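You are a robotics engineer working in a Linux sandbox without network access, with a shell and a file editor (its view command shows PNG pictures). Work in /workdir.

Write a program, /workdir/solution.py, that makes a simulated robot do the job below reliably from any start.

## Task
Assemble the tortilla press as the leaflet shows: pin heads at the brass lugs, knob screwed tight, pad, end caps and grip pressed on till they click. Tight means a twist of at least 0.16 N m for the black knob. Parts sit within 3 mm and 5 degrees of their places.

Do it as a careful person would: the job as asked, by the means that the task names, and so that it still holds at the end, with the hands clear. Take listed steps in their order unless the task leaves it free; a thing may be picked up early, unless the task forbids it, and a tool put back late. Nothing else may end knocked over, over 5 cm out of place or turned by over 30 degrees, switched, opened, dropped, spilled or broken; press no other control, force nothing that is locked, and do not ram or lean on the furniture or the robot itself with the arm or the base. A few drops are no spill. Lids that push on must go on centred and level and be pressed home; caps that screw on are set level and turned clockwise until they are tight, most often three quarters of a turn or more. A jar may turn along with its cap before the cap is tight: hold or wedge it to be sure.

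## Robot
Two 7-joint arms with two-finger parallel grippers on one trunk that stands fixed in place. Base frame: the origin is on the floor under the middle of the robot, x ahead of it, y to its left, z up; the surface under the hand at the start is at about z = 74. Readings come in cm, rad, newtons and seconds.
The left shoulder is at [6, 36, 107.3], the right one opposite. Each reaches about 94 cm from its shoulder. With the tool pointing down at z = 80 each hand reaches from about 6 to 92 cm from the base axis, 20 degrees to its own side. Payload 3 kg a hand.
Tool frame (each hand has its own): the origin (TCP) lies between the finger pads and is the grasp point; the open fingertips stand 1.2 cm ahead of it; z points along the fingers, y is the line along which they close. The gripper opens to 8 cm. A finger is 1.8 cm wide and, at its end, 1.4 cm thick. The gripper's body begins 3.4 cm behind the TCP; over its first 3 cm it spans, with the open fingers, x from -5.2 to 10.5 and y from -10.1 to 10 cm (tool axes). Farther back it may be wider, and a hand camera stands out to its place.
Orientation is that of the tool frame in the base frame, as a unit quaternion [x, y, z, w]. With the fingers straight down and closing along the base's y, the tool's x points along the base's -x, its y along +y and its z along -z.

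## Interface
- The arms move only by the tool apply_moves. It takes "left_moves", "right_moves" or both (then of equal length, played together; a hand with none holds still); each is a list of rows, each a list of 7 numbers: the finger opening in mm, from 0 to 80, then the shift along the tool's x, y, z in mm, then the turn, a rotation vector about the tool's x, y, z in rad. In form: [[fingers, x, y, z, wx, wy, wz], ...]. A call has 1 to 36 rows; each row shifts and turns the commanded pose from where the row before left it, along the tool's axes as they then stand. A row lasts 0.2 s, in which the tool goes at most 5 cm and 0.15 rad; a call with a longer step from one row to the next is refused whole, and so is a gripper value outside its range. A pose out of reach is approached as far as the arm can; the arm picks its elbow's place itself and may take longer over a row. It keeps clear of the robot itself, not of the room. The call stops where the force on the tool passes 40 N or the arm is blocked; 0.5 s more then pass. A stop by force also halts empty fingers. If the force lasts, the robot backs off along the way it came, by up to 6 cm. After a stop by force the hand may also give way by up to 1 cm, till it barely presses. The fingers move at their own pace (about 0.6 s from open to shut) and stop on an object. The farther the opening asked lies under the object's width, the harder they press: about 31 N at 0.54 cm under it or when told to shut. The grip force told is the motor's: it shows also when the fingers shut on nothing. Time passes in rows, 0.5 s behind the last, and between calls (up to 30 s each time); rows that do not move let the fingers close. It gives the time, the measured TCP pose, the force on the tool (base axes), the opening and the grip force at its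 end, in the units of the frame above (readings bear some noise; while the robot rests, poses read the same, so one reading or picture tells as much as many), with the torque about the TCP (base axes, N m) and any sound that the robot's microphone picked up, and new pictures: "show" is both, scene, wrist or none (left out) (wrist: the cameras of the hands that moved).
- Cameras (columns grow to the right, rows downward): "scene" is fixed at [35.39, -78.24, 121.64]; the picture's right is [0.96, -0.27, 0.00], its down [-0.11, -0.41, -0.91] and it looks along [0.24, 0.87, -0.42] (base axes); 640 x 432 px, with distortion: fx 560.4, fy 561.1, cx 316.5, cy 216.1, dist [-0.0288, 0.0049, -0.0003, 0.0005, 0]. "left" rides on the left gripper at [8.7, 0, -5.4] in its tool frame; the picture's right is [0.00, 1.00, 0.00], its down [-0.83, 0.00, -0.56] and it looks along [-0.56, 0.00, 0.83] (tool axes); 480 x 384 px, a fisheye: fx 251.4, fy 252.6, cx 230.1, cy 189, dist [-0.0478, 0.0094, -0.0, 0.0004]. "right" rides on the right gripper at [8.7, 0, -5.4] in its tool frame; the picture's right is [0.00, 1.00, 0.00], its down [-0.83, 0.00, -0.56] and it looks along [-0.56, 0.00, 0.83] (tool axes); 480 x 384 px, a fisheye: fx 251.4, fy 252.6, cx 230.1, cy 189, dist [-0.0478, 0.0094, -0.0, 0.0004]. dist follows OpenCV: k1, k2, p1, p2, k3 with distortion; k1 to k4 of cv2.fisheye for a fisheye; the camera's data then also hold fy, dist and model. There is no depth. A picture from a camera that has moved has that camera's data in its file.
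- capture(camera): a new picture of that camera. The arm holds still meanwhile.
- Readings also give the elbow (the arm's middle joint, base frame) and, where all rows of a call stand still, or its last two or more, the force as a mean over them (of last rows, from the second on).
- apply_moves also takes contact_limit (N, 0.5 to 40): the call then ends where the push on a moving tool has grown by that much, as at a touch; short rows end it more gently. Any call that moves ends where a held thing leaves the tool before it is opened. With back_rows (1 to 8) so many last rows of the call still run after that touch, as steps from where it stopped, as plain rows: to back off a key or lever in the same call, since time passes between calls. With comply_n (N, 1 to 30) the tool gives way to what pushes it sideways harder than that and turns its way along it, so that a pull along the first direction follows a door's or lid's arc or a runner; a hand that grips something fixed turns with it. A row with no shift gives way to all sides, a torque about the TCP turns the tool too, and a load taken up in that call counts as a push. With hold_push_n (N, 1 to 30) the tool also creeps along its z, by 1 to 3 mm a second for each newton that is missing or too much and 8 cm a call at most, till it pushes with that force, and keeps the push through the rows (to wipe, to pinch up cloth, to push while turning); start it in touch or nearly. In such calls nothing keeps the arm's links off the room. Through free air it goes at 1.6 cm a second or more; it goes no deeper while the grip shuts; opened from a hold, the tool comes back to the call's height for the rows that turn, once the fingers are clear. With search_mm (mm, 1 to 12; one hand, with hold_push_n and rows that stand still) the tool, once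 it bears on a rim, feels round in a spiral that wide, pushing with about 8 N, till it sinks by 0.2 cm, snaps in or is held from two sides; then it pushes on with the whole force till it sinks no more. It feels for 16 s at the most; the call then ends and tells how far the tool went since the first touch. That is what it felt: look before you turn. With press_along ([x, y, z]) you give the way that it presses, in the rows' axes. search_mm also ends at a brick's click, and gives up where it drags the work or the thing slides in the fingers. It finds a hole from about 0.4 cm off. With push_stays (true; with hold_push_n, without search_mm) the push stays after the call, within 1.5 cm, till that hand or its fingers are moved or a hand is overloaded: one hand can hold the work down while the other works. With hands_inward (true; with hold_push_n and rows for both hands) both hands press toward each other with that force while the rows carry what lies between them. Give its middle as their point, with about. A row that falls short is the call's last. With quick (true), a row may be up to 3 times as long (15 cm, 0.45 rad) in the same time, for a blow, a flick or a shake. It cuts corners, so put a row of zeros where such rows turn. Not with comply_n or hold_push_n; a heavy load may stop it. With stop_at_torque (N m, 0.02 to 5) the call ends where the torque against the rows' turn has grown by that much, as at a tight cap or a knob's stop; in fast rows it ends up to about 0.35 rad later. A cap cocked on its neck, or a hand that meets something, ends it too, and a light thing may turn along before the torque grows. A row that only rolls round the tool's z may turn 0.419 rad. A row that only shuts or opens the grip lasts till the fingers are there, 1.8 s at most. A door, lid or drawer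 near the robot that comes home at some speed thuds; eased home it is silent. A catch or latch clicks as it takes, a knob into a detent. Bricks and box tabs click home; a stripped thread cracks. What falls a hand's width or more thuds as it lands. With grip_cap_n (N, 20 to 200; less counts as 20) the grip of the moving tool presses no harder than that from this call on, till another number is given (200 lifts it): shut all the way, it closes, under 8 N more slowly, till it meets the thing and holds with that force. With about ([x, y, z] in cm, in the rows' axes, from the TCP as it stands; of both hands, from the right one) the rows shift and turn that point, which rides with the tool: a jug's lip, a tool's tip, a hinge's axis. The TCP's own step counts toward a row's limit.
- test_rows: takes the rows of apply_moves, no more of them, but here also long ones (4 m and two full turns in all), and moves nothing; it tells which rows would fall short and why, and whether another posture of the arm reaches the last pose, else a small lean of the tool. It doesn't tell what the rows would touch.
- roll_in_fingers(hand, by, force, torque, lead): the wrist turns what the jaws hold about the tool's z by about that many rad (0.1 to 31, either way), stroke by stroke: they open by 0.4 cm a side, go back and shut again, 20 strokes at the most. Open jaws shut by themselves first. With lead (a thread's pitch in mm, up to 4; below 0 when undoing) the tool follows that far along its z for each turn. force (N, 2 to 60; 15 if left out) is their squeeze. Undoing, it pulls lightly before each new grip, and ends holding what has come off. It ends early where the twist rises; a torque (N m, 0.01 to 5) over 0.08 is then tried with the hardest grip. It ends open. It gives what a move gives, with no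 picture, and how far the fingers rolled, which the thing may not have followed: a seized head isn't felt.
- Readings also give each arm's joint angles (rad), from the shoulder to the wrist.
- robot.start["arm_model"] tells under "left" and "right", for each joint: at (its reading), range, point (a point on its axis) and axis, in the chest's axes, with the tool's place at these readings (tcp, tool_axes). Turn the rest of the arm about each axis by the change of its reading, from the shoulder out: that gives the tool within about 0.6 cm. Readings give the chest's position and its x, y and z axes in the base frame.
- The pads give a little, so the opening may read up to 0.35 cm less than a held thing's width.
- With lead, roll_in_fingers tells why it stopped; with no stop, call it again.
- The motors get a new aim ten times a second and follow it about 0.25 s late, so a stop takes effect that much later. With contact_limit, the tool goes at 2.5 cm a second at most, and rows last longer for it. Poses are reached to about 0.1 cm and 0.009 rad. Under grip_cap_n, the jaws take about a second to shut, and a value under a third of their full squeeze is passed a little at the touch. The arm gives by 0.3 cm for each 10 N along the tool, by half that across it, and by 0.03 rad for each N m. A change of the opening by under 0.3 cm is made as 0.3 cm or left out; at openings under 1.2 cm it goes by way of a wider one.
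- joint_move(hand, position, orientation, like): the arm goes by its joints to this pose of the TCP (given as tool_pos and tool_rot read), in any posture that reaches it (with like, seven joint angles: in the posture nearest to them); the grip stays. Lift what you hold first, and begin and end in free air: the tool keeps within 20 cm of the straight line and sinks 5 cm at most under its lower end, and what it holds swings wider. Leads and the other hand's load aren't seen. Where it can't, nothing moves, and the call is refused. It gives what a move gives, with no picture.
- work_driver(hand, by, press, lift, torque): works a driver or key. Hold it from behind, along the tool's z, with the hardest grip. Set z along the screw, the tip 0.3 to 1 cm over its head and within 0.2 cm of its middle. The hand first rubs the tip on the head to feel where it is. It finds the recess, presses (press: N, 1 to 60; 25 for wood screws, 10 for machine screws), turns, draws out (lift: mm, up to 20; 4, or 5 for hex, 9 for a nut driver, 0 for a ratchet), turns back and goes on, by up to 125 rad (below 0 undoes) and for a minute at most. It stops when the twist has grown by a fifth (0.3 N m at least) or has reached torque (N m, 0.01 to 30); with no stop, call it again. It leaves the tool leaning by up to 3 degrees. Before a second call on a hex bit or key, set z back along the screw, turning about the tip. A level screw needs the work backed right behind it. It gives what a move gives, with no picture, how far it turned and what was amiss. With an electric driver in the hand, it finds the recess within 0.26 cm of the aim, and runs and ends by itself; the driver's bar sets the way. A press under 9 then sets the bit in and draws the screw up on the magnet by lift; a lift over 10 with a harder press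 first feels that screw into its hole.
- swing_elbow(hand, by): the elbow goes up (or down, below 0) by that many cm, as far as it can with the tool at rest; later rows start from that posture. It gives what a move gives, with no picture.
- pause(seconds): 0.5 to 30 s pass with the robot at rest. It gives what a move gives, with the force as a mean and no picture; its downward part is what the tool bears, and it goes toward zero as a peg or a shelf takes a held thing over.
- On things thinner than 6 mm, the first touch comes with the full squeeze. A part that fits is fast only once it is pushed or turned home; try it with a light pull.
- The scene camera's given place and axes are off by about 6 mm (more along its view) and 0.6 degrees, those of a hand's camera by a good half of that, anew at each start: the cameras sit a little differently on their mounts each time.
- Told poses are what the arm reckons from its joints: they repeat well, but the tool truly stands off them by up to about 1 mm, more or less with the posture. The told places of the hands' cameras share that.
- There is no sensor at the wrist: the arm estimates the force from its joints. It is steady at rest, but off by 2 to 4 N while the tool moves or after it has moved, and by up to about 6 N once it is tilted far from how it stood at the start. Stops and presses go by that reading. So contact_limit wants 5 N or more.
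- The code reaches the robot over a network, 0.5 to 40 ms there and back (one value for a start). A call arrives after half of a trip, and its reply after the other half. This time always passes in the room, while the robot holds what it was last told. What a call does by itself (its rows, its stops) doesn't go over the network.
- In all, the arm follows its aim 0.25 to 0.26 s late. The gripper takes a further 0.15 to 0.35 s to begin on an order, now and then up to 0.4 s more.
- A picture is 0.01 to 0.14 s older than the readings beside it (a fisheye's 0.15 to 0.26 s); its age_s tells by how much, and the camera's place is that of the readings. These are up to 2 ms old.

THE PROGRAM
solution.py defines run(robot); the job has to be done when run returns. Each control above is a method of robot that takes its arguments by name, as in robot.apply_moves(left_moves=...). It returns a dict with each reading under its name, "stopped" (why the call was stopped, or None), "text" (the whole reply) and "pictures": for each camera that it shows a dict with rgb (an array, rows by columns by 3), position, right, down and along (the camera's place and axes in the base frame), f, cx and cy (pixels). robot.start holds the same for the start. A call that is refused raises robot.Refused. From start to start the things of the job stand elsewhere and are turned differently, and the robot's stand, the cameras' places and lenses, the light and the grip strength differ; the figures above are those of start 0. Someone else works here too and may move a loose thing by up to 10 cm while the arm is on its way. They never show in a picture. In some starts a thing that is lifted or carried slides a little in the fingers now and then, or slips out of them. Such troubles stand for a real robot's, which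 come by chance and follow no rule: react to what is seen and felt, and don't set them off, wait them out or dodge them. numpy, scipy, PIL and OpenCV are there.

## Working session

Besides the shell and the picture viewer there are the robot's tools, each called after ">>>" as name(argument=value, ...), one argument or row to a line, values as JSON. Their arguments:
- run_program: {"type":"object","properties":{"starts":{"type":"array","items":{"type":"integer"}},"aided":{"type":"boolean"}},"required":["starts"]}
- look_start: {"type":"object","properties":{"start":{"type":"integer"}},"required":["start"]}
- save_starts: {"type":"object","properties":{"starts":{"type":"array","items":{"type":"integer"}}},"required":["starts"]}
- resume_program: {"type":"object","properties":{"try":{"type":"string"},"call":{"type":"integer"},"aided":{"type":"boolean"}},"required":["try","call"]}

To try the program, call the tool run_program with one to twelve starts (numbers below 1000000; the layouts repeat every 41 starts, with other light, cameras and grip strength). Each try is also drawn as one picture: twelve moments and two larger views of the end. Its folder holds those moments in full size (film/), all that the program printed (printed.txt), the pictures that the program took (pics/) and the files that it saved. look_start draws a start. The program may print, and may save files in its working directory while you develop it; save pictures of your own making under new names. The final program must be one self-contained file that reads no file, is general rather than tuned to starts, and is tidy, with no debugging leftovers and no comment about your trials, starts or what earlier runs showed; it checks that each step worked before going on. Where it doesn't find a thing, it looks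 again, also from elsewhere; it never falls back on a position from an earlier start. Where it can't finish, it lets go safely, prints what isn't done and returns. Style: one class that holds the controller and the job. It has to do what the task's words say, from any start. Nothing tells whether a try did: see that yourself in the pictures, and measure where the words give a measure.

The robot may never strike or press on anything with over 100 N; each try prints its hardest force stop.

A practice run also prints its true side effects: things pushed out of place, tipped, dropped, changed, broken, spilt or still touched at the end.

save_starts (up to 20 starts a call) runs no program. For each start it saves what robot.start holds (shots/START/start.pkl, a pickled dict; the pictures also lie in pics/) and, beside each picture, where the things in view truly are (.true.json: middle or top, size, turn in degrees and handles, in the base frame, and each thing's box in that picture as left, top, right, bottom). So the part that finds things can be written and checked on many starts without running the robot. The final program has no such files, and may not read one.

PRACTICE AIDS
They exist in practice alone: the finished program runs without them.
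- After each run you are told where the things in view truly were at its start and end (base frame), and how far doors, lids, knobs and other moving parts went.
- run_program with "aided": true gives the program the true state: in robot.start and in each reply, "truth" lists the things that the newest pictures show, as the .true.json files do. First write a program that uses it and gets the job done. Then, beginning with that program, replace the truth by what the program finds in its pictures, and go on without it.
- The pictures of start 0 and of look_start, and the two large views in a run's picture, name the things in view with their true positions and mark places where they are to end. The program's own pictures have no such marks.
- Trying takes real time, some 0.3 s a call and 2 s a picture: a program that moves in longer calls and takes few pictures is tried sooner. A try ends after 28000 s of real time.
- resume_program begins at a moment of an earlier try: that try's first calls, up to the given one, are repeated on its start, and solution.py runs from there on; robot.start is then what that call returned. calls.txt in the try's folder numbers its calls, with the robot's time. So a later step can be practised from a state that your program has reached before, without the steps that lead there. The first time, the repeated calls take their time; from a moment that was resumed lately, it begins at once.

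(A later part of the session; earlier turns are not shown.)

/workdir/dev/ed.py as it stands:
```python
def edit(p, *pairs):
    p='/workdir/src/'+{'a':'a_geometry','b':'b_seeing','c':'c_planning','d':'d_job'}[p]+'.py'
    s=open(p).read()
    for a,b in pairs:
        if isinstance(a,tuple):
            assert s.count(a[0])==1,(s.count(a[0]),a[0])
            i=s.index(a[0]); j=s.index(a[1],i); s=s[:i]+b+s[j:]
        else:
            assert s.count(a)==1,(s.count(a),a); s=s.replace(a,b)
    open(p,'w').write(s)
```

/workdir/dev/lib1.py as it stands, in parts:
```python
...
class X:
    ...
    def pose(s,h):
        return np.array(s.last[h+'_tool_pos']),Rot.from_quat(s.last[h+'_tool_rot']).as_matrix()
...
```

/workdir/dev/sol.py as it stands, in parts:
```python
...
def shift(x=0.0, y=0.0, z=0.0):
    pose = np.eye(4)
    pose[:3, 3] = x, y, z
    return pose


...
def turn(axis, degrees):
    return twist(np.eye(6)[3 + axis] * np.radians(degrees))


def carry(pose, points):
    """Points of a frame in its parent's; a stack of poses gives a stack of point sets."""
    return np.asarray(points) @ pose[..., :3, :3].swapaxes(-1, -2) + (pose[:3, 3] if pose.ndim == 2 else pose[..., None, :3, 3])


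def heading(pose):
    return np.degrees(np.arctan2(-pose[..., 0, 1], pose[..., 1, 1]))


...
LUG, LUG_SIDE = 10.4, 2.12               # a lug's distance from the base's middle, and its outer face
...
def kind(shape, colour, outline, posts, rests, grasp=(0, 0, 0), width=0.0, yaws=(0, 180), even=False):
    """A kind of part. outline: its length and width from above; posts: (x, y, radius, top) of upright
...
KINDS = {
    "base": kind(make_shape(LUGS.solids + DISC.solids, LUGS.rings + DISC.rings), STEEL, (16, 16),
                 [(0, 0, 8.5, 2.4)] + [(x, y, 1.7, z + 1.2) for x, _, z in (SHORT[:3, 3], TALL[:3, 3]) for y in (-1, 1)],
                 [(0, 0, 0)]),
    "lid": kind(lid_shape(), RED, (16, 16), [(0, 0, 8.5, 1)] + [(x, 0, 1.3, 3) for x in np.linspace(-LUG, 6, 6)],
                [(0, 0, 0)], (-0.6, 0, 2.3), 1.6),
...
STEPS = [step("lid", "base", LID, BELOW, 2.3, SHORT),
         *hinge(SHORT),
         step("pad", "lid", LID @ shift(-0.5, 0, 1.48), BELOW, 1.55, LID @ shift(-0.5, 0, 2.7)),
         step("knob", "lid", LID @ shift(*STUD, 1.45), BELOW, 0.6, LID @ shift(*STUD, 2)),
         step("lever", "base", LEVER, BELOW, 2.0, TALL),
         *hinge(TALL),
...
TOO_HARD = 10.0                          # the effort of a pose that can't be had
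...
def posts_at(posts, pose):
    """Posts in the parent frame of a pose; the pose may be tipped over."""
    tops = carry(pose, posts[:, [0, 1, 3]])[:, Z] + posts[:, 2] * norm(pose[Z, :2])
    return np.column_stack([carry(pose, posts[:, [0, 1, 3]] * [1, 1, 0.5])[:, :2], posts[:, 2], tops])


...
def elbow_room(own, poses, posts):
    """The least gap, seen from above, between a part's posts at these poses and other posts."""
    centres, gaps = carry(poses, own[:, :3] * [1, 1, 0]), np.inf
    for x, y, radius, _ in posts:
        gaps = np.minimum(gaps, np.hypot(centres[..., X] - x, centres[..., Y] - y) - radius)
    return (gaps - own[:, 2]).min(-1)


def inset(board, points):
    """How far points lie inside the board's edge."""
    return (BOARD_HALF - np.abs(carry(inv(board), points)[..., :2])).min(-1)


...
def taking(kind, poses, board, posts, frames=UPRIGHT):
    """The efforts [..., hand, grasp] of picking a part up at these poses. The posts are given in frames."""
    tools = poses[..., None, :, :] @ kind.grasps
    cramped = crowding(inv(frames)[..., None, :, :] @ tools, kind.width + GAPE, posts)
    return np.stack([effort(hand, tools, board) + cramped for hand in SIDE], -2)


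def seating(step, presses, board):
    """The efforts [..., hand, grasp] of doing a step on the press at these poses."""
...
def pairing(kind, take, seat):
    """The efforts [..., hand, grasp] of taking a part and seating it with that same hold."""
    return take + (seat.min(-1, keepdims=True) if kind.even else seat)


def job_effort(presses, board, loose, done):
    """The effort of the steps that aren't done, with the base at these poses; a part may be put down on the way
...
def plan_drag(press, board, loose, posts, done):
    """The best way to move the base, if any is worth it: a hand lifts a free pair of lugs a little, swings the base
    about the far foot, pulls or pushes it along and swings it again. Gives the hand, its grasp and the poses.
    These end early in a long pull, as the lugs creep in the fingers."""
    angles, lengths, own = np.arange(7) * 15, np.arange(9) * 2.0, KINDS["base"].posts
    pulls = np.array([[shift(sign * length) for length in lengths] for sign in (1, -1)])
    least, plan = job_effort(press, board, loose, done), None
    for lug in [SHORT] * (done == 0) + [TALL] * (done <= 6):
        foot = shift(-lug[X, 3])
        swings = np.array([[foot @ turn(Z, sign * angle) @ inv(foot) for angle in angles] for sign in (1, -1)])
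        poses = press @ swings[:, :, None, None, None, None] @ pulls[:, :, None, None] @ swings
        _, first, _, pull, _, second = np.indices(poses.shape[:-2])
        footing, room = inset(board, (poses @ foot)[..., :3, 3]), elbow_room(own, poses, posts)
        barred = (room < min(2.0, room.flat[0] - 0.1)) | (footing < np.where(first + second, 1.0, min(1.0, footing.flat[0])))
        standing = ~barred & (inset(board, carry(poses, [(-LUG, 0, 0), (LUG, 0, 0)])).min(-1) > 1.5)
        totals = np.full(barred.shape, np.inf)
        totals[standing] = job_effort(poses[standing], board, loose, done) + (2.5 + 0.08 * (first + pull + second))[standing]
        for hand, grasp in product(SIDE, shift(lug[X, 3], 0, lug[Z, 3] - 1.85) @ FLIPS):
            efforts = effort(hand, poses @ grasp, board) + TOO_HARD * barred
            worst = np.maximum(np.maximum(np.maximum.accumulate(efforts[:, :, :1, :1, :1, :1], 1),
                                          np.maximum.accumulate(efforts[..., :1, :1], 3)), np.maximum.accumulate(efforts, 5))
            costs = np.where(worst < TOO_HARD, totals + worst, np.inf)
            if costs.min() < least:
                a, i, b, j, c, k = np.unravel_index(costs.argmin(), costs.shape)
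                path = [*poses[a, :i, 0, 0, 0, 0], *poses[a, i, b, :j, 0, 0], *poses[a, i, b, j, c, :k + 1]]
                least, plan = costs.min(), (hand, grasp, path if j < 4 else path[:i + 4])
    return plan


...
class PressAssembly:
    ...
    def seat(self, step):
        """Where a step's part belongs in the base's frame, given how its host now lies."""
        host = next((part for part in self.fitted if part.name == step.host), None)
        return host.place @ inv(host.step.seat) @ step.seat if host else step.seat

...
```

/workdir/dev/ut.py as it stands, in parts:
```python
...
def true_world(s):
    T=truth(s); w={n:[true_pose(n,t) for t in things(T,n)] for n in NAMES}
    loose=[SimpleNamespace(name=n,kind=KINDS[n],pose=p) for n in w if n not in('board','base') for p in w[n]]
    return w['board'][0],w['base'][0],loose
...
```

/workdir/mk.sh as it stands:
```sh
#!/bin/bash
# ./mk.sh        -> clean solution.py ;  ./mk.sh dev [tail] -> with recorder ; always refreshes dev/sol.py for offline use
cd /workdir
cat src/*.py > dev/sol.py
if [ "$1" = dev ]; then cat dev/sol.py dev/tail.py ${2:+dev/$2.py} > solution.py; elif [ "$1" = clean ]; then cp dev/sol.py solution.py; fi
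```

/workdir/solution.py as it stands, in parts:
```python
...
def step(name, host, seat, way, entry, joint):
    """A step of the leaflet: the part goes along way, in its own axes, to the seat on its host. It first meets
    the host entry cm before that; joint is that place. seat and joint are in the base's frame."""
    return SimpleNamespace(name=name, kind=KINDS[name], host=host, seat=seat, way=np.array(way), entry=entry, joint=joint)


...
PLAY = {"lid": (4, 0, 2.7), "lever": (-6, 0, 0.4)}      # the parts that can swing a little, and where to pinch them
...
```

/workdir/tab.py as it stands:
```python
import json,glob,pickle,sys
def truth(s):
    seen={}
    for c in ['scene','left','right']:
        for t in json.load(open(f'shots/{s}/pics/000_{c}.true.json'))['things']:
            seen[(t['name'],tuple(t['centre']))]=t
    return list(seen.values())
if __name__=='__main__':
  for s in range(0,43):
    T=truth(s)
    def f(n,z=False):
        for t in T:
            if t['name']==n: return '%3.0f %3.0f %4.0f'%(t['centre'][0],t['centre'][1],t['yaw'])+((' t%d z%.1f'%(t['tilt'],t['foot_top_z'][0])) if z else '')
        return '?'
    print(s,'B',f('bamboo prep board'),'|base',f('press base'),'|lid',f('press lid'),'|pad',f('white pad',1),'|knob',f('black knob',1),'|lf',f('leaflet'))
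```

```bash
cd /workdir; sed -e 's/path if j < 4 else path\[:i + 4\]/path/' dev/sol.py > /tmp/sol_full.py; cat > /tmp/t.py <<'E'
import sys; sys.path.insert(0,'/tmp')
from ut import *
import sol_full
for s in (22,9):
    board,press,loose=true_world(s)
    print([(p.name,np.round(p.pose[:2,3]).tolist()) for p in loose])
    posts=np.vstack([posts_at(p.kind.posts,p.pose) for p in loose])
    for k in range(4):
        p=sol_full.plan_drag(press,board,loose,posts,0)
        if p is None: break
        print(p[0],p[1][0,3],[(*np.round(q[:2,3]).tolist(),round(float(heading(q)))) for q in p[2]],job_effort(p[2][-1],board,loose,0)); press=p[2][-1]
E
./py /tmp/t.py
```

```text
[('lid', [61.0, 23.0]), ('lever', [66.0, -40.0]), ('grip', [73.0, -33.0]), ('knob', [48.0, 36.0]), ('pad', [51.0, 7.0]), ('pin', [53.0, -23.0]), ('pin', [59.0, -23.0]), ('cap', [68.0, -20.0]), ('cap', [74.0, -25.0])]
right 10.4 [(74.0, -6.0, 168), (72.0, -5.0, 168), (70.0, -5.0, 168), (68.0, -5.0, 168), (66.0, -4.0, 168), (64.0, -4.0, 168), (62.0, -3.0, 168), (60.0, -3.0, 168), (60.0, -6.0, -177), (60.0, -8.0, -162)] 16.43641002782553
right -10.4 [(60.0, -8.0, -162), (59.0, -6.0, -147), (58.0, -7.0, -147), (56.0, -5.0, -132)] 2.7923795686454387
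[('lid', [60.0, 30.0]), ('lever', [55.0, -27.0]), ('grip', [62.0, -20.0]), ('knob', [45.0, 46.0]), ('pad', [39.0, 28.0]), ('pin', [42.0, -10.0]), ('pin', [49.0, -11.0]), ('cap', [58.0, -7.0]), ('cap', [64.0, -13.0])]
right -10.4 [(57.0, 8.0, -1), (55.0, 8.0, -1), (53.0, 8.0, -1), (51.0, 8.0, -1), (49.0, 8.0, -1), (50.0, 6.0, 14), (51.0, 3.0, 29)] 2.957826211670591
```

```bash
cd /workdir; ./py - <<'E'
from ed import edit
edit('c',("""    least, plan = job_effort(press, board, loose, done), None
""","""    least, plan = job_effort(press, board, loose, done), None
    bother = 2.5 if least < TOO_HARD else 0.2
"""),("(2.5 + 0.08 * (first + pull + second))[standing]","(bother + 0.08 * (first + pull + second))[standing]"))
E
./mk.sh lib
cat > dev/t5.py <<'E'
# planner with creep and noise
from ut import *
rng=np.random.default_rng(int(sys.argv[3]))
for s in range(int(sys.argv[1]),int(sys.argv[2])):
  out=[]
  for rep in range(3):
    board,press,loose=true_world(s)
    press=press@shift(*rng.normal(0,.2,2))@turn(Z,rng.normal(0,.5))
    posts=np.vstack([posts_at(p.kind.posts,p.pose) for p in loose]); seq=''
    for k in range(7):
        p=plan_drag(press,board,loose,posts,0)
        if p is None: break
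        pull=sum(abs(heading(inv(a)@b))<1 and (inv(a)@b)[0,3] for a,b in zip(p[2],p[2][1:]))
        press=p[2][-1]@shift(-pull*rng.uniform(0,.2))@shift(*rng.normal(0,.4,2))@turn(Z,rng.normal(0,2)); seq+='T' if p[1][0,3]>0 else 'S'
    e=job_effort(press,board,loose,0); out.append('%s %.1f%s'%(seq,e,' BAD' if e>10 else ''))
  if any(o[0]!=' ' or 'BAD' in o for o in out): print(s,out,flush=True)
E
(./py dev/t5.py 0 21 1 > /tmp/a.txt & ./py dev/t5.py 21 41 1 > /tmp/b.txt; wait); cat /tmp/a.txt /tmp/b.txt
```

```text
0 ['TS 2.7', 'TS 2.7', 'TS 2.8']
1 ['TTT 2.5', 'TTTT 2.2', 'TTT 2.0']
2 ['T 4.4', 'T 5.1', 'T 5.1']
3 ['S 1.9', 'S 2.4', 'S 3.0']
4 ['SS 2.4', 'SSTTT 2.8', 'SS 1.9']
5 ['TTT 2.9', 'TTT 3.0', 'TT 3.2']
6 ['SST 3.6', 'STS 1.9', 'ST 3.7']
8 ['ST 2.6', 'SST 1.5', 'STS 1.9']
9 ['SSS 1.4', 'SS 1.7', 'SSS 1.6']
10 ['SS 2.0', 'SS 1.6', 'SS 1.2']
11 ['T 2.6', 'TT 1.1', 'T 3.1']
12 [' 5.2', ' 5.3', 'S 2.2']
13 ['T 2.1', 'T 2.4', 'T 2.4']
14 ['SS 1.5', 'SS 2.3', 'SS 2.3']
15 ['T 3.9', 'T 3.8', 'T 3.8']
16 ['T 2.8', 'T 2.9', 'T 2.9']
17 ['SSS 1.2', 'SS 1.9', 'SS 1.6']
18 ['SS 0.8', 'SS 0.8', 'S 0.8']
19 ['S 3.7', 'S 4.2', 'S 4.1']
20 ['TTTS 3.5', 'TTT 5.8', 'TTTTS 6.2']
21 ['TS 2.5', 'TS 2.2', 'S 2.9']
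22 ['TTTTS 2.7', 'TTTS 15.5 BAD', 'TTS 3.9']
23 ['SS 1.3', 'SS 1.1', 'SS 1.2']
24 ['S 1.5', 'S 1.2', 'S 1.3']
25 ['SSS 1.0', 'SSS 1.5', 'SS 1.9']
26 ['S 2.2', 'S 2.3', 'S 2.2']
27 ['T 0.9', 'TT 0.8', 'TT 0.8']
28 ['ST 1.4', 'T 4.0', 'S 3.4']
30 ['S 1.5', 'T 1.5', 'T 1.4']
31 ['SS 1.5', 'SSS 1.1', 'SS 2.6']
32 ['TT 2.7', 'TT 3.2', 'TT 2.0']
33 ['TS 2.6', 'T 4.9', 'TT 3.1']
34 ['T 1.4', 'T 1.9', 'T 1.9']
35 ['S 3.7', 'TT 0.9', 'SS 1.8']
36 ['ST 15.3 BAD', 'S 6.0', 'SST 2.7']
37 ['S 2.4', 'S 2.3', 'T 1.8']
38 ['T 1.8', 'TS 1.4', 'TS 1.3']
39 ['TS 4.0', 'TS 3.0', 'TST 1.9']
40 ['T 3.0', 'T 3.0', 'T 3.1']
```

```bash
cd /workdir; cat > dev/t5.py <<'E'
# planner with creep and noise
from ut import *
rng=np.random.default_rng(int(sys.argv[3]))
def steps(press,board,loose):
    w=list(loose); d=''
    own=np.vstack([KINDS["base"].posts] + [posts_at(st.kind.posts, st.seat) for st in STEPS if st.way[Z]])
    for st in STEPS:
        part=next(p for p in w if p.name==st.name); w=[o for o in w if o is not part]
        take=taking(st.kind,part.pose,board,own,press); seat=seating(st,press,board); pr=pairing(st.kind,take,seat)
        d+=' '+('.' if pr.min()<10 else ('rel' if take.min()+seat.min()<10 else 'BAD%s(%.0f,%.0f)'%(st.name,take.min(),seat.min())))
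    return d
for s in eval(sys.argv[1]):
  out=[]
  for rep in range(int(sys.argv[2])):
    board,press,loose=true_world(s)
    press=press@shift(*rng.normal(0,.2,2))@turn(Z,rng.normal(0,.5))
    posts=np.vstack([posts_at(p.kind.posts,p.pose) for p in loose]); seq=''; tr=''
    for k in range(7):
        p=plan_drag(press,board,loose,posts,0)
        if p is None: break
        pull=sum(abs(heading(inv(a)@b))<1 and (inv(a)@b)[0,3] for a,b in zip(p[2],p[2][1:]))
        press=p[2][-1]@shift(-pull*rng.uniform(0,.2))@shift(*rng.normal(0,.4,2))@turn(Z,rng.normal(0,2)); seq+='T' if p[1][0,3]>0 else 'S'
        tr+=' %s(%.0f,%.0f,%.0f)e%.0f'%(seq[-1],*press[:2,3],heading(press),job_effort(press,board,loose,0))
    e=job_effort(press,board,loose,0); out.append('%s %.1f'%(seq,e))
    if e>10: print('  BAD',s,tr,steps(press,board,loose),'room %.1f'%elbow_room(KINDS['base'].posts,press,posts),'inset',inset(board,carry(press,[(-LUG,0,0),(LUG,0,0)])))
  print(s,out,flush=True)
E
(./py dev/t5.py "[22,20]" 14 1 > /tmp/a.txt & ./py dev/t5.py "[36,1,4]" 14 1 > /tmp/b.txt; wait); cat /tmp/a.txt /tmp/b.txt
```

```text
  BAD 22  T(69,-5,167)e55 T(63,-4,167)e18 T(60,-4,166)e17 S(57,-9,135)e15  . . BADcap(1,12) . . . . . . room 2.1 inset [17.21  2.6 ]
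22 ['TTTS 15.4', 'TTS 4.5', 'TTTS 2.7', 'TTS 3.7', 'TTTS 2.7', 'TTTS 2.9', 'TTS 2.9', 'TTS 3.3', 'TTT 6.1', 'TTTS 2.7', 'TTS 4.2', 'TTS 3.3', 'TTTS 3.2', 'TTT 3.7']
20 ['TTTS 3.6', 'TTTS 3.6', 'TTTS 6.9', 'TTTS 4.1', 'TTTS 7.0', 'TTT 6.1', 'TTTTS 5.0', 'TTTS 6.8', 'TTTSS 4.1', 'TTTS 3.9', 'TTTST 4.1', 'TTTS 5.0', 'TTTS 5.2', 'TTTS 4.5']
36 ['S 6.3', 'S 6.9', 'S 5.9', 'SST 3.2', 'ST 2.6', 'S 5.8', 'SS 3.6', 'S 5.7', 'ST 3.7', 'S 5.8', 'S 7.4', 'S 6.0', 'SS 6.0', 'S 5.7']
1 ['TTT 2.6', 'TTT 2.1', 'TTTT 2.1', 'TTT 1.7', 'TTT 2.5', 'TTT 2.0', 'TTTS 1.3', 'TTTT 1.9', 'TTT 2.2', 'TTT 2.5', 'TTT 2.1', 'TTT 2.5', 'TTT 2.2', 'TTT 2.1']
4 ['SS 2.2', 'SS 1.7', 'SS 3.2', 'SS 2.3', 'SS 2.6', 'SSST 1.8', 'SS 2.3', 'SS 2.9', 'SS 2.3', 'SS 1.7', 'SS 2.5', 'SS 2.1', 'SS 2.7', 'SST 2.4']
```

```bash
cd /workdir; ./py - <<'E'
from ed import edit
edit('d',("""        if not self.fitted or seating(step, self.press.pose, self.board).min() > TOO_HARD:""","""        if step.name in PLAY or seating(step, self.press.pose, self.board).min() > TOO_HARD:"""))
E
./mk.sh dev; python3 -c "import ast;ast.parse(open('solution.py').read())"
```

```text
(no output)
```

>>> run_program(
  starts=[9,12,20,22,33,2,4,7,36,35,6,8],
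  aided=true,
)

```text
start 9: the program ran to its end; ended at 1323 s after 665 calls; force stops 1, the hardest at 40 N; side effects: none; picture: runs/033_start9/film.png
truly, at the start (base frame, cm): press base middle [57.2, 8.2, 79.3], turned -91.0 degrees; press lid middle [61.3, 29.6, 76.9], turned 76.0 degrees; press lever middle [55.2, -27.3, 76.2], turned -91.0 degrees; steel pin middle [42.3, -12.8, 77.0], turned 179.0 degrees; steel pin middle [48.8, -12.9, 77.0], turned 179.0 degrees; white pad middle [39.1, 28.5, 76.3], turned 50.0 degrees; black knob middle [44.8, 45.8, 76.8], turned -143.0 degrees; wooden grip middle [62.1, -20.4, 76.7], turned -91.0 degrees; black end cap middle [58.0, -6.9, 76.2], turned 89.0 degrees; black end cap middle [63.9, -12.5, 76.2], turned 89.0 degrees; bamboo prep board middle [55.2, 8.2, 75.5], turned -91.0 degrees; leaflet middle [89.5, 14.4, 87.3], turned -95.0 degrees
truly, at the end (base frame, cm): press base middle [54.0, 5.4, 79.3], turned -61.0 degrees; press lid middle [52.8, 4.7, 79.3], turned -61.0 degrees; press lever middle [54.1, 5.3, 82.0], turned -61.0 degrees; steel pin middle [44.9, 0.4, 79.1], turned -151.0 degrees; steel pin middle [63.1, 10.5, 81.9], turned -151.0 degrees; white pad middle [53.7, 5.2, 80.2], turned -62.0 degrees; black knob middle [54.9, -0.1, 80.0], turned 178.0 degrees; wooden grip middle [43.9, -0.4, 81.9], turned -61.0 degrees; black end cap middle [43.5, 3.0, 79.1], turned 51.0 degrees; black end cap middle [61.7, 13.2, 81.9], turned 30.0 degrees; bamboo prep board middle [55.0, 8.3, 75.5], turned -91.0 degrees
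The press is assembled.
setbacks: ['the right arm was held up', 'a part slipped out of the fingers']

start 12: the program ran to its end; ended at 1919 s after 893 calls; force stops 0; side effects: none; picture: runs/033_start12/film.png
truly, at the start (base frame, cm): press base middle [61.0, -0.5, 79.3], turned -100.0 degrees; press lid middle [74.3, 25.1, 76.9], turned -104.0 degrees; press lever middle [66.3, -36.5, 76.2], turned -92.0 degrees; steel pin middle [53.8, -21.7, 77.0], turned 178.0 degrees; steel pin middle [60.3, -22.0, 77.0], turned 178.0 degrees; white pad middle [55.8, 14.5, 76.3], turned -92.0 degrees; black knob middle [47.6, 26.1, 75.5], turned -93.0 degrees; wooden grip middle [73.3, -29.8, 76.7], turned -92.0 degrees; black end cap middle [69.6, -16.2, 76.2], turned 88.0 degrees; black end cap middle [75.4, -21.9, 76.2], turned 88.0 degrees; bamboo prep board middle [67.2, -1.0, 75.5], turned -92.0 degrees
truly, at the end (base frame, cm): press base middle [60.9, -0.4, 79.3], turned -101.0 degrees; press lid middle [59.5, -0.2, 79.3], turned -101.0 degrees; press lever middle [60.9, -0.5, 82.0], turned -101.0 degrees; steel pin middle [50.7, 1.6, 79.1], turned 169.0 degrees; steel pin middle [71.2, -2.4, 81.9], turned 169.0 degrees; white pad middle [60.5, -0.4, 80.2], turned -101.0 degrees; black knob middle [58.0, -5.2, 80.0], turned 46.0 degrees; wooden grip middle [49.4, 1.7, 81.9], turned -101.0 degrees; black end cap middle [51.3, 4.5, 79.1], turned -9.0 degrees; black end cap middle [71.7, 0.6, 81.9], turned -11.0 degrees
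The press is assembled.
setbacks: ["the grip didn't go home", "the grip didn't go home", "the grip didn't go home", "the grip didn't go home"]

start 20: the program ran to its end; ended at 1436 s after 694 calls; force stops 0; side effects: none; picture: runs/033_start20/film.png
truly, at the start (base frame, cm): press base middle [79.5, 0.6, 79.3], turned 88.0 degrees; press lid middle [78.5, 32.4, 76.9], turned -167.0 degrees; press lever middle [70.7, -32.0, 76.2], turned -92.0 degrees; steel pin middle [58.2, -17.3, 77.0], turned 178.0 degrees; steel pin middle [64.7, -17.6, 77.0], turned 178.0 degrees; white pad middle [53.0, 17.7, 75.1], turned 3.0 degrees; black knob middle [55.7, 28.1, 76.8], turned -170.0 degrees; wooden grip middle [77.7, -25.3, 76.7], turned -92.0 degrees; black end cap middle [74.0, -11.7, 76.2], turned 87.0 degrees; black end cap middle [79.8, -17.4, 76.2], turned 87.0 degrees; bamboo prep board middle [71.5, 3.5, 75.5], turned -92.0 degrees
truly, at the end (base frame, cm): press base middle [56.8, -1.2, 79.3], turned 165.0 degrees; press lid middle [57.2, 0.4, 79.3], turned 165.0 degrees; press lever middle [56.8, -1.2, 82.0], turned 165.0 degrees; steel pin middle [59.6, 8.9, 79.1], turned 75.0 degrees; steel pin middle [54.2, -11.3, 81.9], turned 75.0 degrees; white pad middle [56.9, -0.6, 80.2], turned -14.0 degrees; black knob middle [52.3, 2.2, 80.0], turned 174.0 degrees; wooden grip middle [59.7, 10.0, 81.9], turned 165.0 degrees; black end cap middle [62.5, 8.1, 79.1], turned 73.0 degrees; black end cap middle [57.1, -12.1, 81.9], turned 71.0 degrees
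The press is assembled.
setbacks: ["the pad didn't go home"]

start 22: the program ran to its end; ended at 1261 s after 607 calls; force stops 0; side effects: none; picture: runs/033_start22/film.png
truly, at the start (base frame, cm): press base middle [73.8, -5.9, 79.3], turned 78.0 degrees; press lid middle [62.8, 22.6, 76.9], turned 83.0 degrees; press lever middle [66.0, -39.9, 76.2], turned -90.0 degrees; steel pin middle [52.8, -25.7, 77.0], turned -180.0 degrees; steel pin middle [59.3, -25.7, 77.0], turned -180.0 degrees; white pad middle [50.8, 6.6, 76.3], turned 176.0 degrees; black knob middle [47.7, 36.2, 76.8], turned 50.0 degrees; wooden grip middle [72.7, -32.9, 76.7], turned -90.0 degrees; black end cap middle [68.4, -19.5, 76.2], turned 90.0 degrees; black end cap middle [74.4, -24.9, 76.2], turned 90.0 degrees; bamboo prep board middle [65.3, -4.4, 75.5], turned -90.0 degrees
truly, at the end (base frame, cm): press base middle [56.2, -5.5, 79.3], turned 137.0 degrees; press lid middle [57.2, -4.4, 79.3], turned 137.0 degrees; press lever middle [56.3, -5.3, 82.0], turned 137.0 degrees; steel pin middle [63.3, 2.0, 79.1], turned 48.0 degrees; steel pin middle [49.1, -13.1, 81.9], turned 47.0 degrees; white pad middle [56.5, -5.1, 80.2], turned 137.0 degrees; black knob middle [53.7, -0.5, 80.0], turned -3.0 degrees; wooden grip middle [64.2, 3.2, 81.9], turned 137.0 degrees; black end cap middle [65.6, 0.0, 79.1], turned 41.0 degrees; black end cap middle [51.3, -15.1, 81.9], turned 0.0 degrees
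The press is assembled.
setbacks: []

start 33: the program ran to its end; ended at 2011 s after 1034 calls; force stops 0; side effects: none; picture: runs/033_start33/film.png
truly, at the start (base frame, cm): press base middle [73.2, -1.0, 79.3], turned 160.0 degrees; press lid middle [75.8, 26.5, 76.9], turned 169.0 degrees; press lever middle [65.9, -40.1, 76.2], turned -92.0 degrees; steel pin middle [53.3, -25.3, 77.0], turned 178.0 degrees; steel pin middle [59.8, -25.6, 77.0], turned 178.0 degrees; white pad middle [52.5, 14.8, 76.3], turned -86.0 degrees; black knob middle [56.4, 41.7, 75.6], turned 178.0 degrees; wooden grip middle [72.9, -33.3, 76.7], turned -92.0 degrees; black end cap middle [69.1, -19.8, 76.2], turned 87.0 degrees; black end cap middle [74.9, -25.5, 76.2], turned 87.0 degrees; bamboo prep board middle [66.7, -4.6, 75.5], turned -92.0 degrees
truly, at the end (base frame, cm): press base middle [60.8, -8.1, 79.3], turned -60.0 degrees; press lid middle [59.5, -8.9, 79.3], turned -60.0 degrees; press lever middle [60.8, -8.0, 82.0], turned -150.0 degrees; steel pin middle [51.7, -13.3, 79.1], turned -150.0 degrees; steel pin middle [77.8, -11.0, 76.1], turned 122.0 degrees; white pad middle [60.3, -8.4, 80.2], turned 120.0 degrees; black knob middle [61.6, -13.7, 80.0], turned -86.0 degrees; wooden grip middle [72.9, -33.3, 76.7], turned -92.0 degrees; black end cap middle [50.2, -10.7, 79.1], turned 30.0 degrees; black end cap middle [74.9, -25.5, 76.2], turned 89.0 degrees
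Stopped, as the pin didn't go home. Not done: pin, cap, grip.
setbacks: ['a part slipped out of the fingers', "the fingers didn't close on the part", "the fingers didn't close on the part", 'a part slipped out of the fingers', 'a part slipped out of the fingers', "the pin didn't go home", "the pin didn't go home", "the pin didn't go home", "the pin didn't go home", "the pin didn't go home", "the pin didn't go home", "the pin didn't go home"]

start 2: the program ran to its end; ended at 1246 s after 613 calls; force stops 1, the hardest at 40 N; side effects: none; picture: runs/033_start2/film.png
truly, at the start (base frame, cm): press base middle [59.4, 6.6, 79.3], turned -1.0 degrees; press lid middle [75.3, 40.7, 76.9], turned -26.0 degrees; press lever middle [71.3, -25.9, 76.2], turned -90.0 degrees; steel pin middle [58.2, -11.8, 77.0], turned -180.0 degrees; steel pin middle [64.7, -11.7, 77.0], turned -180.0 degrees; white pad middle [53.6, 23.3, 76.3], turned -17.0 degrees; black knob middle [57.3, 36.4, 76.8], turned -71.0 degrees; wooden grip middle [78.0, -18.9, 76.7], turned -90.0 degrees; black end cap middle [73.7, -5.5, 76.2], turned 92.0 degrees; black end cap middle [79.7, -11.0, 76.2], turned 92.0 degrees; bamboo prep board middle [70.6, 9.5, 75.5], turned -90.0 degrees
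truly, at the end (base frame, cm): press base middle [56.4, 7.1, 79.3], turned 14.0 degrees; press lid middle [56.8, 5.6, 79.3], turned 14.0 degrees; press lever middle [56.5, 6.9, 82.0], turned 14.0 degrees; steel pin middle [58.9, -3.0, 79.1], turned -76.0 degrees; steel pin middle [53.8, 17.1, 81.9], turned -76.0 degrees; white pad middle [56.6, 6.6, 80.2], turned 14.0 degrees; black knob middle [62.0, 6.3, 80.0], turned -121.0 degrees; wooden grip middle [59.3, -4.5, 81.9], turned 14.0 degrees; black end cap middle [56.0, -3.8, 79.1], turned 104.0 degrees; black end cap middle [50.9, 16.4, 81.9], turned -76.0 degrees
The press is assembled.
setbacks: ['the right arm was held up', "the press isn't where it was"]

start 4: the program ran to its end; ended at 2017 s after 1016 calls; force stops 0; side effects: none; picture: runs/033_start4/film.png
truly, at the start (base frame, cm): press base middle [67.9, 6.9, 79.3], turned -91.0 degrees; press lid middle [73.5, 32.8, 76.9], turned 129.0 degrees; press lever middle [65.5, -28.5, 76.2], turned -91.0 degrees; steel pin middle [52.8, -13.9, 77.0], turned 179.0 degrees; steel pin middle [59.3, -14.1, 77.0], turned 179.0 degrees; white pad middle [52.5, 19.8, 76.3], turned -5.0 degrees; black knob middle [57.6, 52.6, 75.5], turned 1.0 degrees; wooden grip middle [72.4, -21.7, 76.7], turned -91.0 degrees; black end cap middle [68.5, -8.2, 76.2], turned 88.0 degrees; black end cap middle [74.3, -13.8, 76.2], turned 88.0 degrees; bamboo prep board middle [65.9, 7.0, 75.5], turned -91.0 degrees; leaflet middle [101.0, 9.5, 87.3], turned -98.0 degrees
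truly, at the end (base frame, cm): press base middle [58.0, 5.6, 79.3], turned -50.0 degrees; press lid middle [56.9, 4.7, 79.3], turned -50.0 degrees; press lever middle [58.0, 5.5, 82.0], turned -50.0 degrees; steel pin middle [50.0, -1.0, 79.1], turned -140.0 degrees; steel pin middle [66.0, 12.4, 81.9], turned -140.0 degrees; white pad middle [57.7, 5.3, 80.2], turned -50.0 degrees; black knob middle [59.9, 0.3, 80.0], turned -139.0 degrees; wooden grip middle [54.9, -24.9, 76.7], turned -31.0 degrees; black end cap middle [64.0, 14.7, 81.9], turned 40.0 degrees; black end cap middle [48.1, 1.3, 79.1], turned 41.0 degrees
Stopped, as the grip didn't go home. Not done: grip.
setbacks: ["the press isn't where it was", "the grip didn't go home", "the grip didn't go home", "the grip didn't go home", "the grip didn't go home", "the grip didn't go home", "the grip didn't go home", "the grip didn't go home"]

start 7: the program ran to its end; ended at 703 s after 408 calls; force stops 0; side effects: none; picture: runs/033_start7/film.png
truly, at the start (base frame, cm): press base middle [43.4, -11.3, 79.3], turned -9.0 degrees; press lid middle [54.3, 22.1, 76.9], turned 98.0 degrees; press lever middle [51.9, -48.6, 76.2], turned -90.0 degrees; steel pin middle [38.8, -34.4, 77.0], turned -180.0 degrees; steel pin middle [45.3, -34.3, 77.0], turned -180.0 degrees; white pad middle [31.4, 9.1, 75.1], turned -167.0 degrees; black knob middle [40.0, 15.3, 76.8], turned -80.0 degrees; wooden grip middle [58.7, -41.5, 76.7], turned -90.0 degrees; black end cap middle [54.4, -28.2, 76.2], turned 91.0 degrees; black end cap middle [60.4, -33.6, 76.2], turned 91.0 degrees; bamboo prep board middle [51.3, -13.1, 75.5], turned -90.0 degrees; short stadium wall middle [67.0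, -74.5, 77.7], turned 0.0 degrees; leaflet middle [84.1, -12.7, 87.3], turned -90.0 degrees
truly, at the end (base frame, cm): press base middle [43.4, -11.3, 79.3], turned -10.0 degrees; press lid middle [43.2, -12.8, 79.3], turned -10.0 degrees; press lever middle [51.9, -48.6, 76.2], turned -90.0 degrees; steel pin middle [41.6, -21.5, 79.1], turned -101.0 degrees; steel pin middle [45.3, -34.3, 77.0], turned -180.0 degrees; white pad middle [31.4, 9.1, 75.1], turned -167.0 degrees; black knob middle [40.0, 15.3, 76.8], turned -80.0 degrees; wooden grip middle [58.7, -41.5, 76.7], turned -90.0 degrees; black end cap middle [54.4, -28.2, 76.2], turned 91.0 degrees; black end cap middle [38.6, -20.9, 79.1], turned -101.0 degrees; bamboo prep board middle [51.3, -13.1, 75.5], turned -90.0 degrees
Stopped, as the fingers met something on the way down. Not done: pad, knob, lever, pin, cap, grip.
setbacks: ['the fingers met something on the way down', 'the fingers met something on the way down', 'the fingers met something on the way down', 'the fingers met something on the way down', 'the fingers met something on the way down', 'the fingers met something on the way down', 'the fingers met something on the way down']

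start 36: the program ran to its end; ended at 576 s after 300 calls; force stops 0; side effects: none; picture: runs/033_start36/film.png
truly, at the start (base frame, cm): press base middle [58.0, 1.5, 79.3], turned -99.0 degrees; press lid middle [74.3, 24.8, 76.9], turned 79.0 degrees; press lever middle [66.7, -32.0, 76.2], turned -90.0 degrees; steel pin middle [53.6, -17.8, 77.0], turned -180.0 degrees; steel pin middle [60.1, -17.7, 77.0], turned -180.0 degrees; white pad middle [50.3, 15.1, 76.3], turned -160.0 degrees; black knob middle [57.5, 31.8, 76.8], turned -20.0 degrees; wooden grip middle [73.5, -24.9, 76.7], turned -90.0 degrees; black end cap middle [69.2, -11.6, 76.2], turned 91.0 degrees; black end cap middle [75.2, -17.0, 76.2], turned 91.0 degrees; bamboo prep board middle [66.1, 3.5, 75.5], turned -90.0 degrees
truly, at the end (base frame, cm): press base middle [58.0, 1.5, 79.3], turned -99.0 degrees; press lid middle [56.5, 1.7, 79.3], turned -99.0 degrees; press lever middle [66.7, -32.0, 76.2], turned -90.0 degrees; steel pin middle [47.8, 3.2, 79.1], turned 171.0 degrees; steel pin middle [60.1, -17.7, 77.0], turned -180.0 degrees; white pad middle [50.3, 15.1, 76.3], turned -160.0 degrees; black knob middle [57.5, 31.8, 76.8], turned -20.0 degrees; wooden grip middle [73.5, -24.9, 76.7], turned -90.0 degrees; black end cap middle [69.2, -11.6, 76.2], turned 91.0 degrees; black end cap middle [47.0, 12.5, 74.8], turned -175.0 degrees
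Stopped, as no hand can take the cap where it lies. Not done: cap, pad, knob, lever, pin, cap, grip.
setbacks: ['a part slipped out of the fingers', 'no hand can take the cap where it lies', 'no hand can take the cap where it lies', 'no hand can take the cap where it lies', 'no hand can take the cap where it lies', 'no hand can take the cap where it lies', 'no hand can take the cap where it lies']

start 35: the program ran to its end; ended at 1850 s after 859 calls; force stops 1, the hardest at 40 N; side effects: none; picture: runs/033_start35/film.png
truly, at the start (base frame, cm): press base middle [69.1, -8.7, 79.3], turned -89.0 degrees; press lid middle [72.9, 15.0, 76.9], turned -171.0 degrees; press lever middle [68.4, -44.2, 76.2], turned -89.0 degrees; steel pin middle [55.0, -30.3, 77.0], turned -179.0 degrees; steel pin middle [61.5, -30.1, 77.0], turned -179.0 degrees; white pad middle [49.9, 10.6, 76.3], turned -25.0 degrees; black knob middle [53.7, 36.2, 75.5], turned -161.0 degrees; wooden grip middle [75.0, -37.1, 76.7], turned -89.0 degrees; black end cap middle [70.5, -23.8, 76.2], turned 91.0 degrees; black end cap middle [76.6, -29.1, 76.2], turned 91.0 degrees; bamboo prep board middle [67.1, -8.7, 75.5], turned -89.0 degrees
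truly, at the end (base frame, cm): press base middle [61.5, -4.2, 79.3], turned -105.0 degrees; press lid middle [60.1, -3.8, 79.3], turned -105.0 degrees; press lever middle [61.5, -4.0, 82.0], turned -106.0 degrees; steel pin middle [51.5, -1.3, 79.1], turned 165.0 degrees; steel pin middle [71.6, -6.9, 81.9], turned 165.0 degrees; white pad middle [61.1, -4.1, 80.2], turned 75.0 degrees; black knob middle [58.2, -8.7, 80.0], turned -148.0 degrees; wooden grip middle [55.0, 11.2, 76.7], turned 174.0 degrees; black end cap middle [52.3, 1.6, 79.1], turned -3.0 degrees; black end cap middle [72.4, -4.0, 81.9], turned 164.0 degrees
Stopped, as the press isn't where it was. Not done: grip.
setbacks: ['a part slipped out of the fingers', "the grip didn't go home", "the grip didn't go home", "the grip didn't go home", "the press isn't where it was", "the press isn't where it was", "the press isn't where it was", "the press isn't where it was"]

start 6: the program ran to its end; ended at 1189 s after 561 calls; force stops 0; side effects: none; picture: runs/033_start6/film.png
truly, at the start (base frame, cm): press base middle [69.9, -7.0, 79.3], turned -104.0 degrees; press lid middle [76.3, 14.6, 76.9], turned -88.0 degrees; press lever middle [65.9, -42.1, 76.2], turned -90.0 degrees; steel pin middle [52.8, -27.9, 77.0], turned -180.0 degrees; steel pin middle [59.3, -27.9, 77.0], turned -180.0 degrees; white pad middle [52.7, 1.2, 76.3], turned -167.0 degrees; black knob middle [51.4, 31.7, 76.8], turned 38.0 degrees; wooden grip middle [72.6, -35.1, 76.7], turned -90.0 degrees; black end cap middle [68.3, -21.7, 76.2], turned 89.0 degrees; black end cap middle [74.3, -27.1, 76.2], turned 89.0 degrees; bamboo prep board middle [65.3, -6.6, 75.5], turned -90.0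 degrees
truly, at the end (base frame, cm): press base middle [67.5, -9.1, 79.3], turned -120.0 degrees; press lid middle [66.1, -8.4, 79.3], turned -121.0 degrees; press lever middle [67.5, -9.2, 82.0], turned -120.0 degrees; steel pin middle [58.5, -3.8, 79.1], turned 150.0 degrees; white pad middle [67.0, -8.9, 80.2], turned -120.0 degrees; black knob middle [63.0, -12.6, 80.0], turned 79.0 degrees; wooden grip middle [57.4, -3.3, 81.9], turned -120.0 degrees; black end cap middle [60.0, -1.2, 79.1], turned -29.0 degrees; black end cap middle [78.1, -11.7, 81.9], turned 149.0 degrees
The press is assembled.
setbacks: ["the lever isn't where it was"]

start 8: the program ran to its end; ended at 1213 s after 593 calls; force stops 0; side effects: none; picture: runs/033_start8/film.png
truly, at the start (base frame, cm): press base middle [72.6, -6.1, 79.3], turned -103.0 degrees; press lid middle [64.4, 20.7, 76.9], turned -177.0 degrees; press lever middle [67.9, -42.8, 76.2], turned -88.0 degrees; steel pin middle [54.3, -29.0, 77.0], turned -178.0 degrees; steel pin middle [60.8, -28.8, 77.0], turned -178.0 degrees; white pad middle [54.3, 1.8, 76.3], turned 32.0 degrees; black knob middle [49.4, 22.8, 76.8], turned 23.0 degrees; wooden grip middle [74.4, -35.6, 76.7], turned -88.0 degrees; black end cap middle [69.7, -22.3, 76.2], turned 91.0 degrees; black end cap middle [75.9, -27.6, 76.2], turned 91.0 degrees; bamboo prep board middle [66.1, -7.4, 75.5], turned -88.0 degrees
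truly, at the end (base frame, cm): press base middle [59.8, -9.7, 79.3], turned -57.0 degrees; press lid middle [58.5, -10.6, 79.3], turned -57.0 degrees; press lever middle [59.8, -9.8, 82.0], turned -57.0 degrees; steel pin middle [51.0, -15.3, 79.1], turned -147.0 degrees; steel pin middle [68.5, -4.0, 81.9], turned -147.0 degrees; white pad middle [59.4, -10.0, 80.2], turned -57.0 degrees; black knob middle [60.9, -15.2, 80.0], turned -77.0 degrees; wooden grip middle [50.1, -16.2, 81.9], turned -57.0 degrees; black end cap middle [49.3, -12.8, 79.1], turned -151.0 degrees; black end cap middle [66.9, -1.5, 81.9], turned 35.0 degrees
The press is assembled.
setbacks: []
```

```bash
cd /workdir; for r in 033_4; do ./lg $r | awk '/do_step 8/{f=1} f' | head -70 | cut -c1-200; done
```

```text
> do_step 8 grip @689
 > set_right lid @689
 measure lid v112 share 0.58 misfit [-0.02 -0.08 0.01 0.09 -0.03 -0.84] err [0.04 0.02 0.01] dyaw -0.9 tilt 0
 measure lever v112 share 0.67 misfit [ 0.02 0. -0.15 0. -0.36 -0.4 ] err [ 0.29 0.17 -0.15] dyaw -0.4 tilt 90
 press v112 share 0.67 at [58.18 5.66] 40.0 err [0.18 0.06 0. ] dyaw -0.0 tilt 0
 measure lid v112 share 0.58 misfit [-0.03 -0.07 0.03 0.05 -0.11 -0.8 ] err [0.02 0.02 0.03] dyaw -0.8 tilt 0
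 home_in r [ 0.01 0.03 -0. 0.05 -0.47 0.36]
 .701 r cl9 at [61.18 8.25 80.49] F [2.2, -0.3, 3.0] op 3.97
 fingers r 0.0 1.59
 .703 r cl9 at [61.17 8.26 80.5 ] F [0.3, -1.5, 3.9] op 1.59
 fingers r 2.5 2.49
 .705 r cl7 at [61.2 8.22 83.99] F [2.0, -2.3, -0.1] op 2.49
 > inspect lid @705
 measure lid ['v113', 'v114'] share 0.56 misfit [ 0.11 0.17 -0.15 -0.17 0.5 0.08] err [ 0.04 0.05 -0.14] dyaw 0.2 tilt 0
 measure lever ['v113', 'v114'] share 0.64 misfit [-0.19 0.12 -0.19 0.01 -0.44 -0.71] err [-0.01 -0.01 -0.19] dyaw -0.6 tilt 90
 press ['v113', 'v114'] share 0.47 at [58.12 5.52] 40.2 err [ 0.12 -0.08 0. ] dyaw 0.2 tilt 0
 measure lid ['v113', 'v114'] share 0.58 misfit [ 0.15 0.17 -0.22 -0.36 0.71 -0.05] err [ 0.07 0.08 -0.2 ] dyaw 0.1 tilt 0
 > set_right lid @716
 measure lid v115 share 0.57 misfit [-0.03 0.05 -0.01 -0.29 0.03 -1. ] err [ 0.06 -0.03 -0.01] dyaw -0.8 tilt 0
 measure lever v115 share 0.64 misfit [ 0.03 0.07 -0.18 0.01 -0.4 -0.68] err [ 0.28 0.18 -0.18] dyaw -0.5 tilt 90
 press v115 share 0.69 at [58.2 5.61] 40.2 err [0.2 0.01 0. ] dyaw 0.2 tilt 0
 measure lid v115 share 0.58 misfit [-0.04 0.06 0.02 -0.3 -0.05 -1. ] err [ 0.05 -0.03 0.01] dyaw -0.8 tilt 0
 .726 r cl9 at [61.17 8.26 80.45] F [0.9, -1.6, 3.0] op 3.99
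 fingers r 0.0 1.59
 .728 r cl9 at [61.18 8.25 80.45] F [-0.9, 0.1, 2.0] op 1.59
 fingers r 2.5 2.49
 .730 r cl7 at [61.26 8.15 84.04] F [1.4, -2.3, 0.0] op 2.49
 > inspect lid @730
 measure lid ['v116', 'v117'] share 0.51 misfit [-0.06 0.15 -0.11 -0.02 0.33 -0.01] err [-0.05 0.07 -0.1 ] dyaw 0.2 tilt 0
 measure lever ['v116', 'v117'] share 0.63 misfit [-0.32 0.08 -0.18 0.01 -0.42 -0.44] err [-0.04 -0.07 -0.18] dyaw -0.3 tilt 90
 press ['v116', 'v117'] share 0.45 at [58.15 5.57] 40.2 err [ 0.15 -0.03 0. ] dyaw 0.2 tilt 0
 measure lid ['v116', 'v117'] share 0.54 misfit [ 0.06 0.13 -0.19 -0.11 0.6 -0.27] err [ 0.05 0.15 -0.18] dyaw -0.1 tilt 0
 > set_right lever @741
 measure lid v118 share 0.44 misfit [ 0.28 -0.01 -0.13 -0.08 0.37 -1.48] err [ 0.36 0.21 -0.12] dyaw -1.4 tilt 0
 measure lever v118 share 0.60 misfit [-0.15 0.08 -0.18 0.01 -0.41 -0.33] err [ 0.16 0.04 -0.18] dyaw -0.2 tilt 90
 press v118 share 0.49 at [58.22 5.58] 40.1 err [ 0.22 -0.02 0. ] dyaw 0.1 tilt 0
 measure lever v118 share 0.63 misfit [ 0.02 0.08 -0.16 0.02 -0.37 -0.29] err [ 0.28 0.16 -0.16] dyaw -0.2 tilt 90
 .754 r cl9 at [53.61 1.72 82.38] F [0.9, -1.1, 1.7] op 3.99
 fingers r 0.0 1.57
 .756 r cl9 at [53.61 1.71 82.39] F [1.1, -1.4, 1.9] op 1.57
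 fingers r 2.5 2.48
 .758 r cl7 at [53.62 1.73 85.95] F [1.8, -1.9, 0.7] op 2.48
 > inspect lever @758
 measure lid ['v119', 'v120'] share 0.53 misfit [-0.03 0.08 -0.16 -0.17 0.47 -0.4 ] err [-0.14 0.04 -0.14] dyaw -0.3 tilt 0
 measure lever ['v119', 'v120'] share 0.55 misfit [-0.18 -0.05 -0.11 0. -0.26 0.09] err [-0.1 0. -0.11] dyaw 0.2 tilt 90
 press ['v119', 'v120'] share 0.49 at [58. 5.56] 40.1 err [-0. -0.04 0. ] dyaw 0.1 tilt 0
 measure lever ['v119', 'v120'] share 0.59 misfit [-0.19 -0.04 -0.17 0. -0.43 0.02] err [-0.12 0. -0.17] dyaw 0.1 tilt 90
 > locate grip @769
 find grip v122 | share 0.75 at [ 72.38 -21.73 76.7 ] h -1 up 1.00 err [ 0.09 -0.03 0. ] dyaw -0.3 tilt 90
 > pick right grip @780
 track grip v123 share 0.82 err [ 0.17 -0.09 0. ] dyaw -0.6 tilt 90
 .786 r cl9 at [ 72.95 -21.83 76.95] F [3.0, -1.8, 2.5] op 4.1
 fingers r 0.0 2.55
 > line_up grip @788
 hold v124 share 0.66 [ 0.01 -0.01 -0.16 0.14 0.15 0.3 ] err [0.11 0.01 0.09] dyaw 0.6 tilt 90
 measure lid v124 share 0.40 misfit [ 0.55 -0.22 -0.19 -0.12 0.56 -2.08] err [ 0.64 0.21 -0.18] dyaw -2.0 tilt 0
 measure lever v124 share 0.63 misfit [-0.02 -0.11 -0.17 0. -0.43 0.39] err [ 0.23 0.05 -0.17] dyaw 0.5 tilt 90
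 press v124 share 0.52 at [58.16 5.55] 40.1 err [ 0.16 -0.05 0. ] dyaw 0.1 tilt 0
 .794 r cl9 at [45.79 -5.07 81.82] F [2.0, -1.3, 1.9] op 2.55
 hold v125 share 0.57 [ 0.01 -0. -0.18 0.24 0.01 0.58] err [0.1 0.1 0.07] dyaw -0.6 tilt 91
 measure lid ['v124', 'v125'] share 0.36 misfit [ 0.54 -0.2 -0.21 -0.08 0.62 -1.93] err [ 0.65 0.21 -0.19] dyaw -1.9 tilt 0
 measure lever ['v124', 'v125'] share 0.60 misfit [ 0.02 -0.11 -0.17 0. -0.45 0.37] err [ 0.28 0.07 -0.17] dyaw 0.4 tilt 90
 press ['v124', 'v125'] share 0.50 at [58.19 5.54] 40.0 err [ 0.19 -0.06 0. ] dyaw 0.0 tilt 0
 home_in r [ 0.07 0.04 0.07 -0.07 -0.02 -0.15]
 > press_grip grip @800
 > slide_in grip @800
 short_by 4.37
 .801 r cl6 at [46.73 -4.33 81.73] F [1.9, -2.0, 1.1] op 2.55 TOUCH row 7
 short_by 4.01
 short_by 4.01
```

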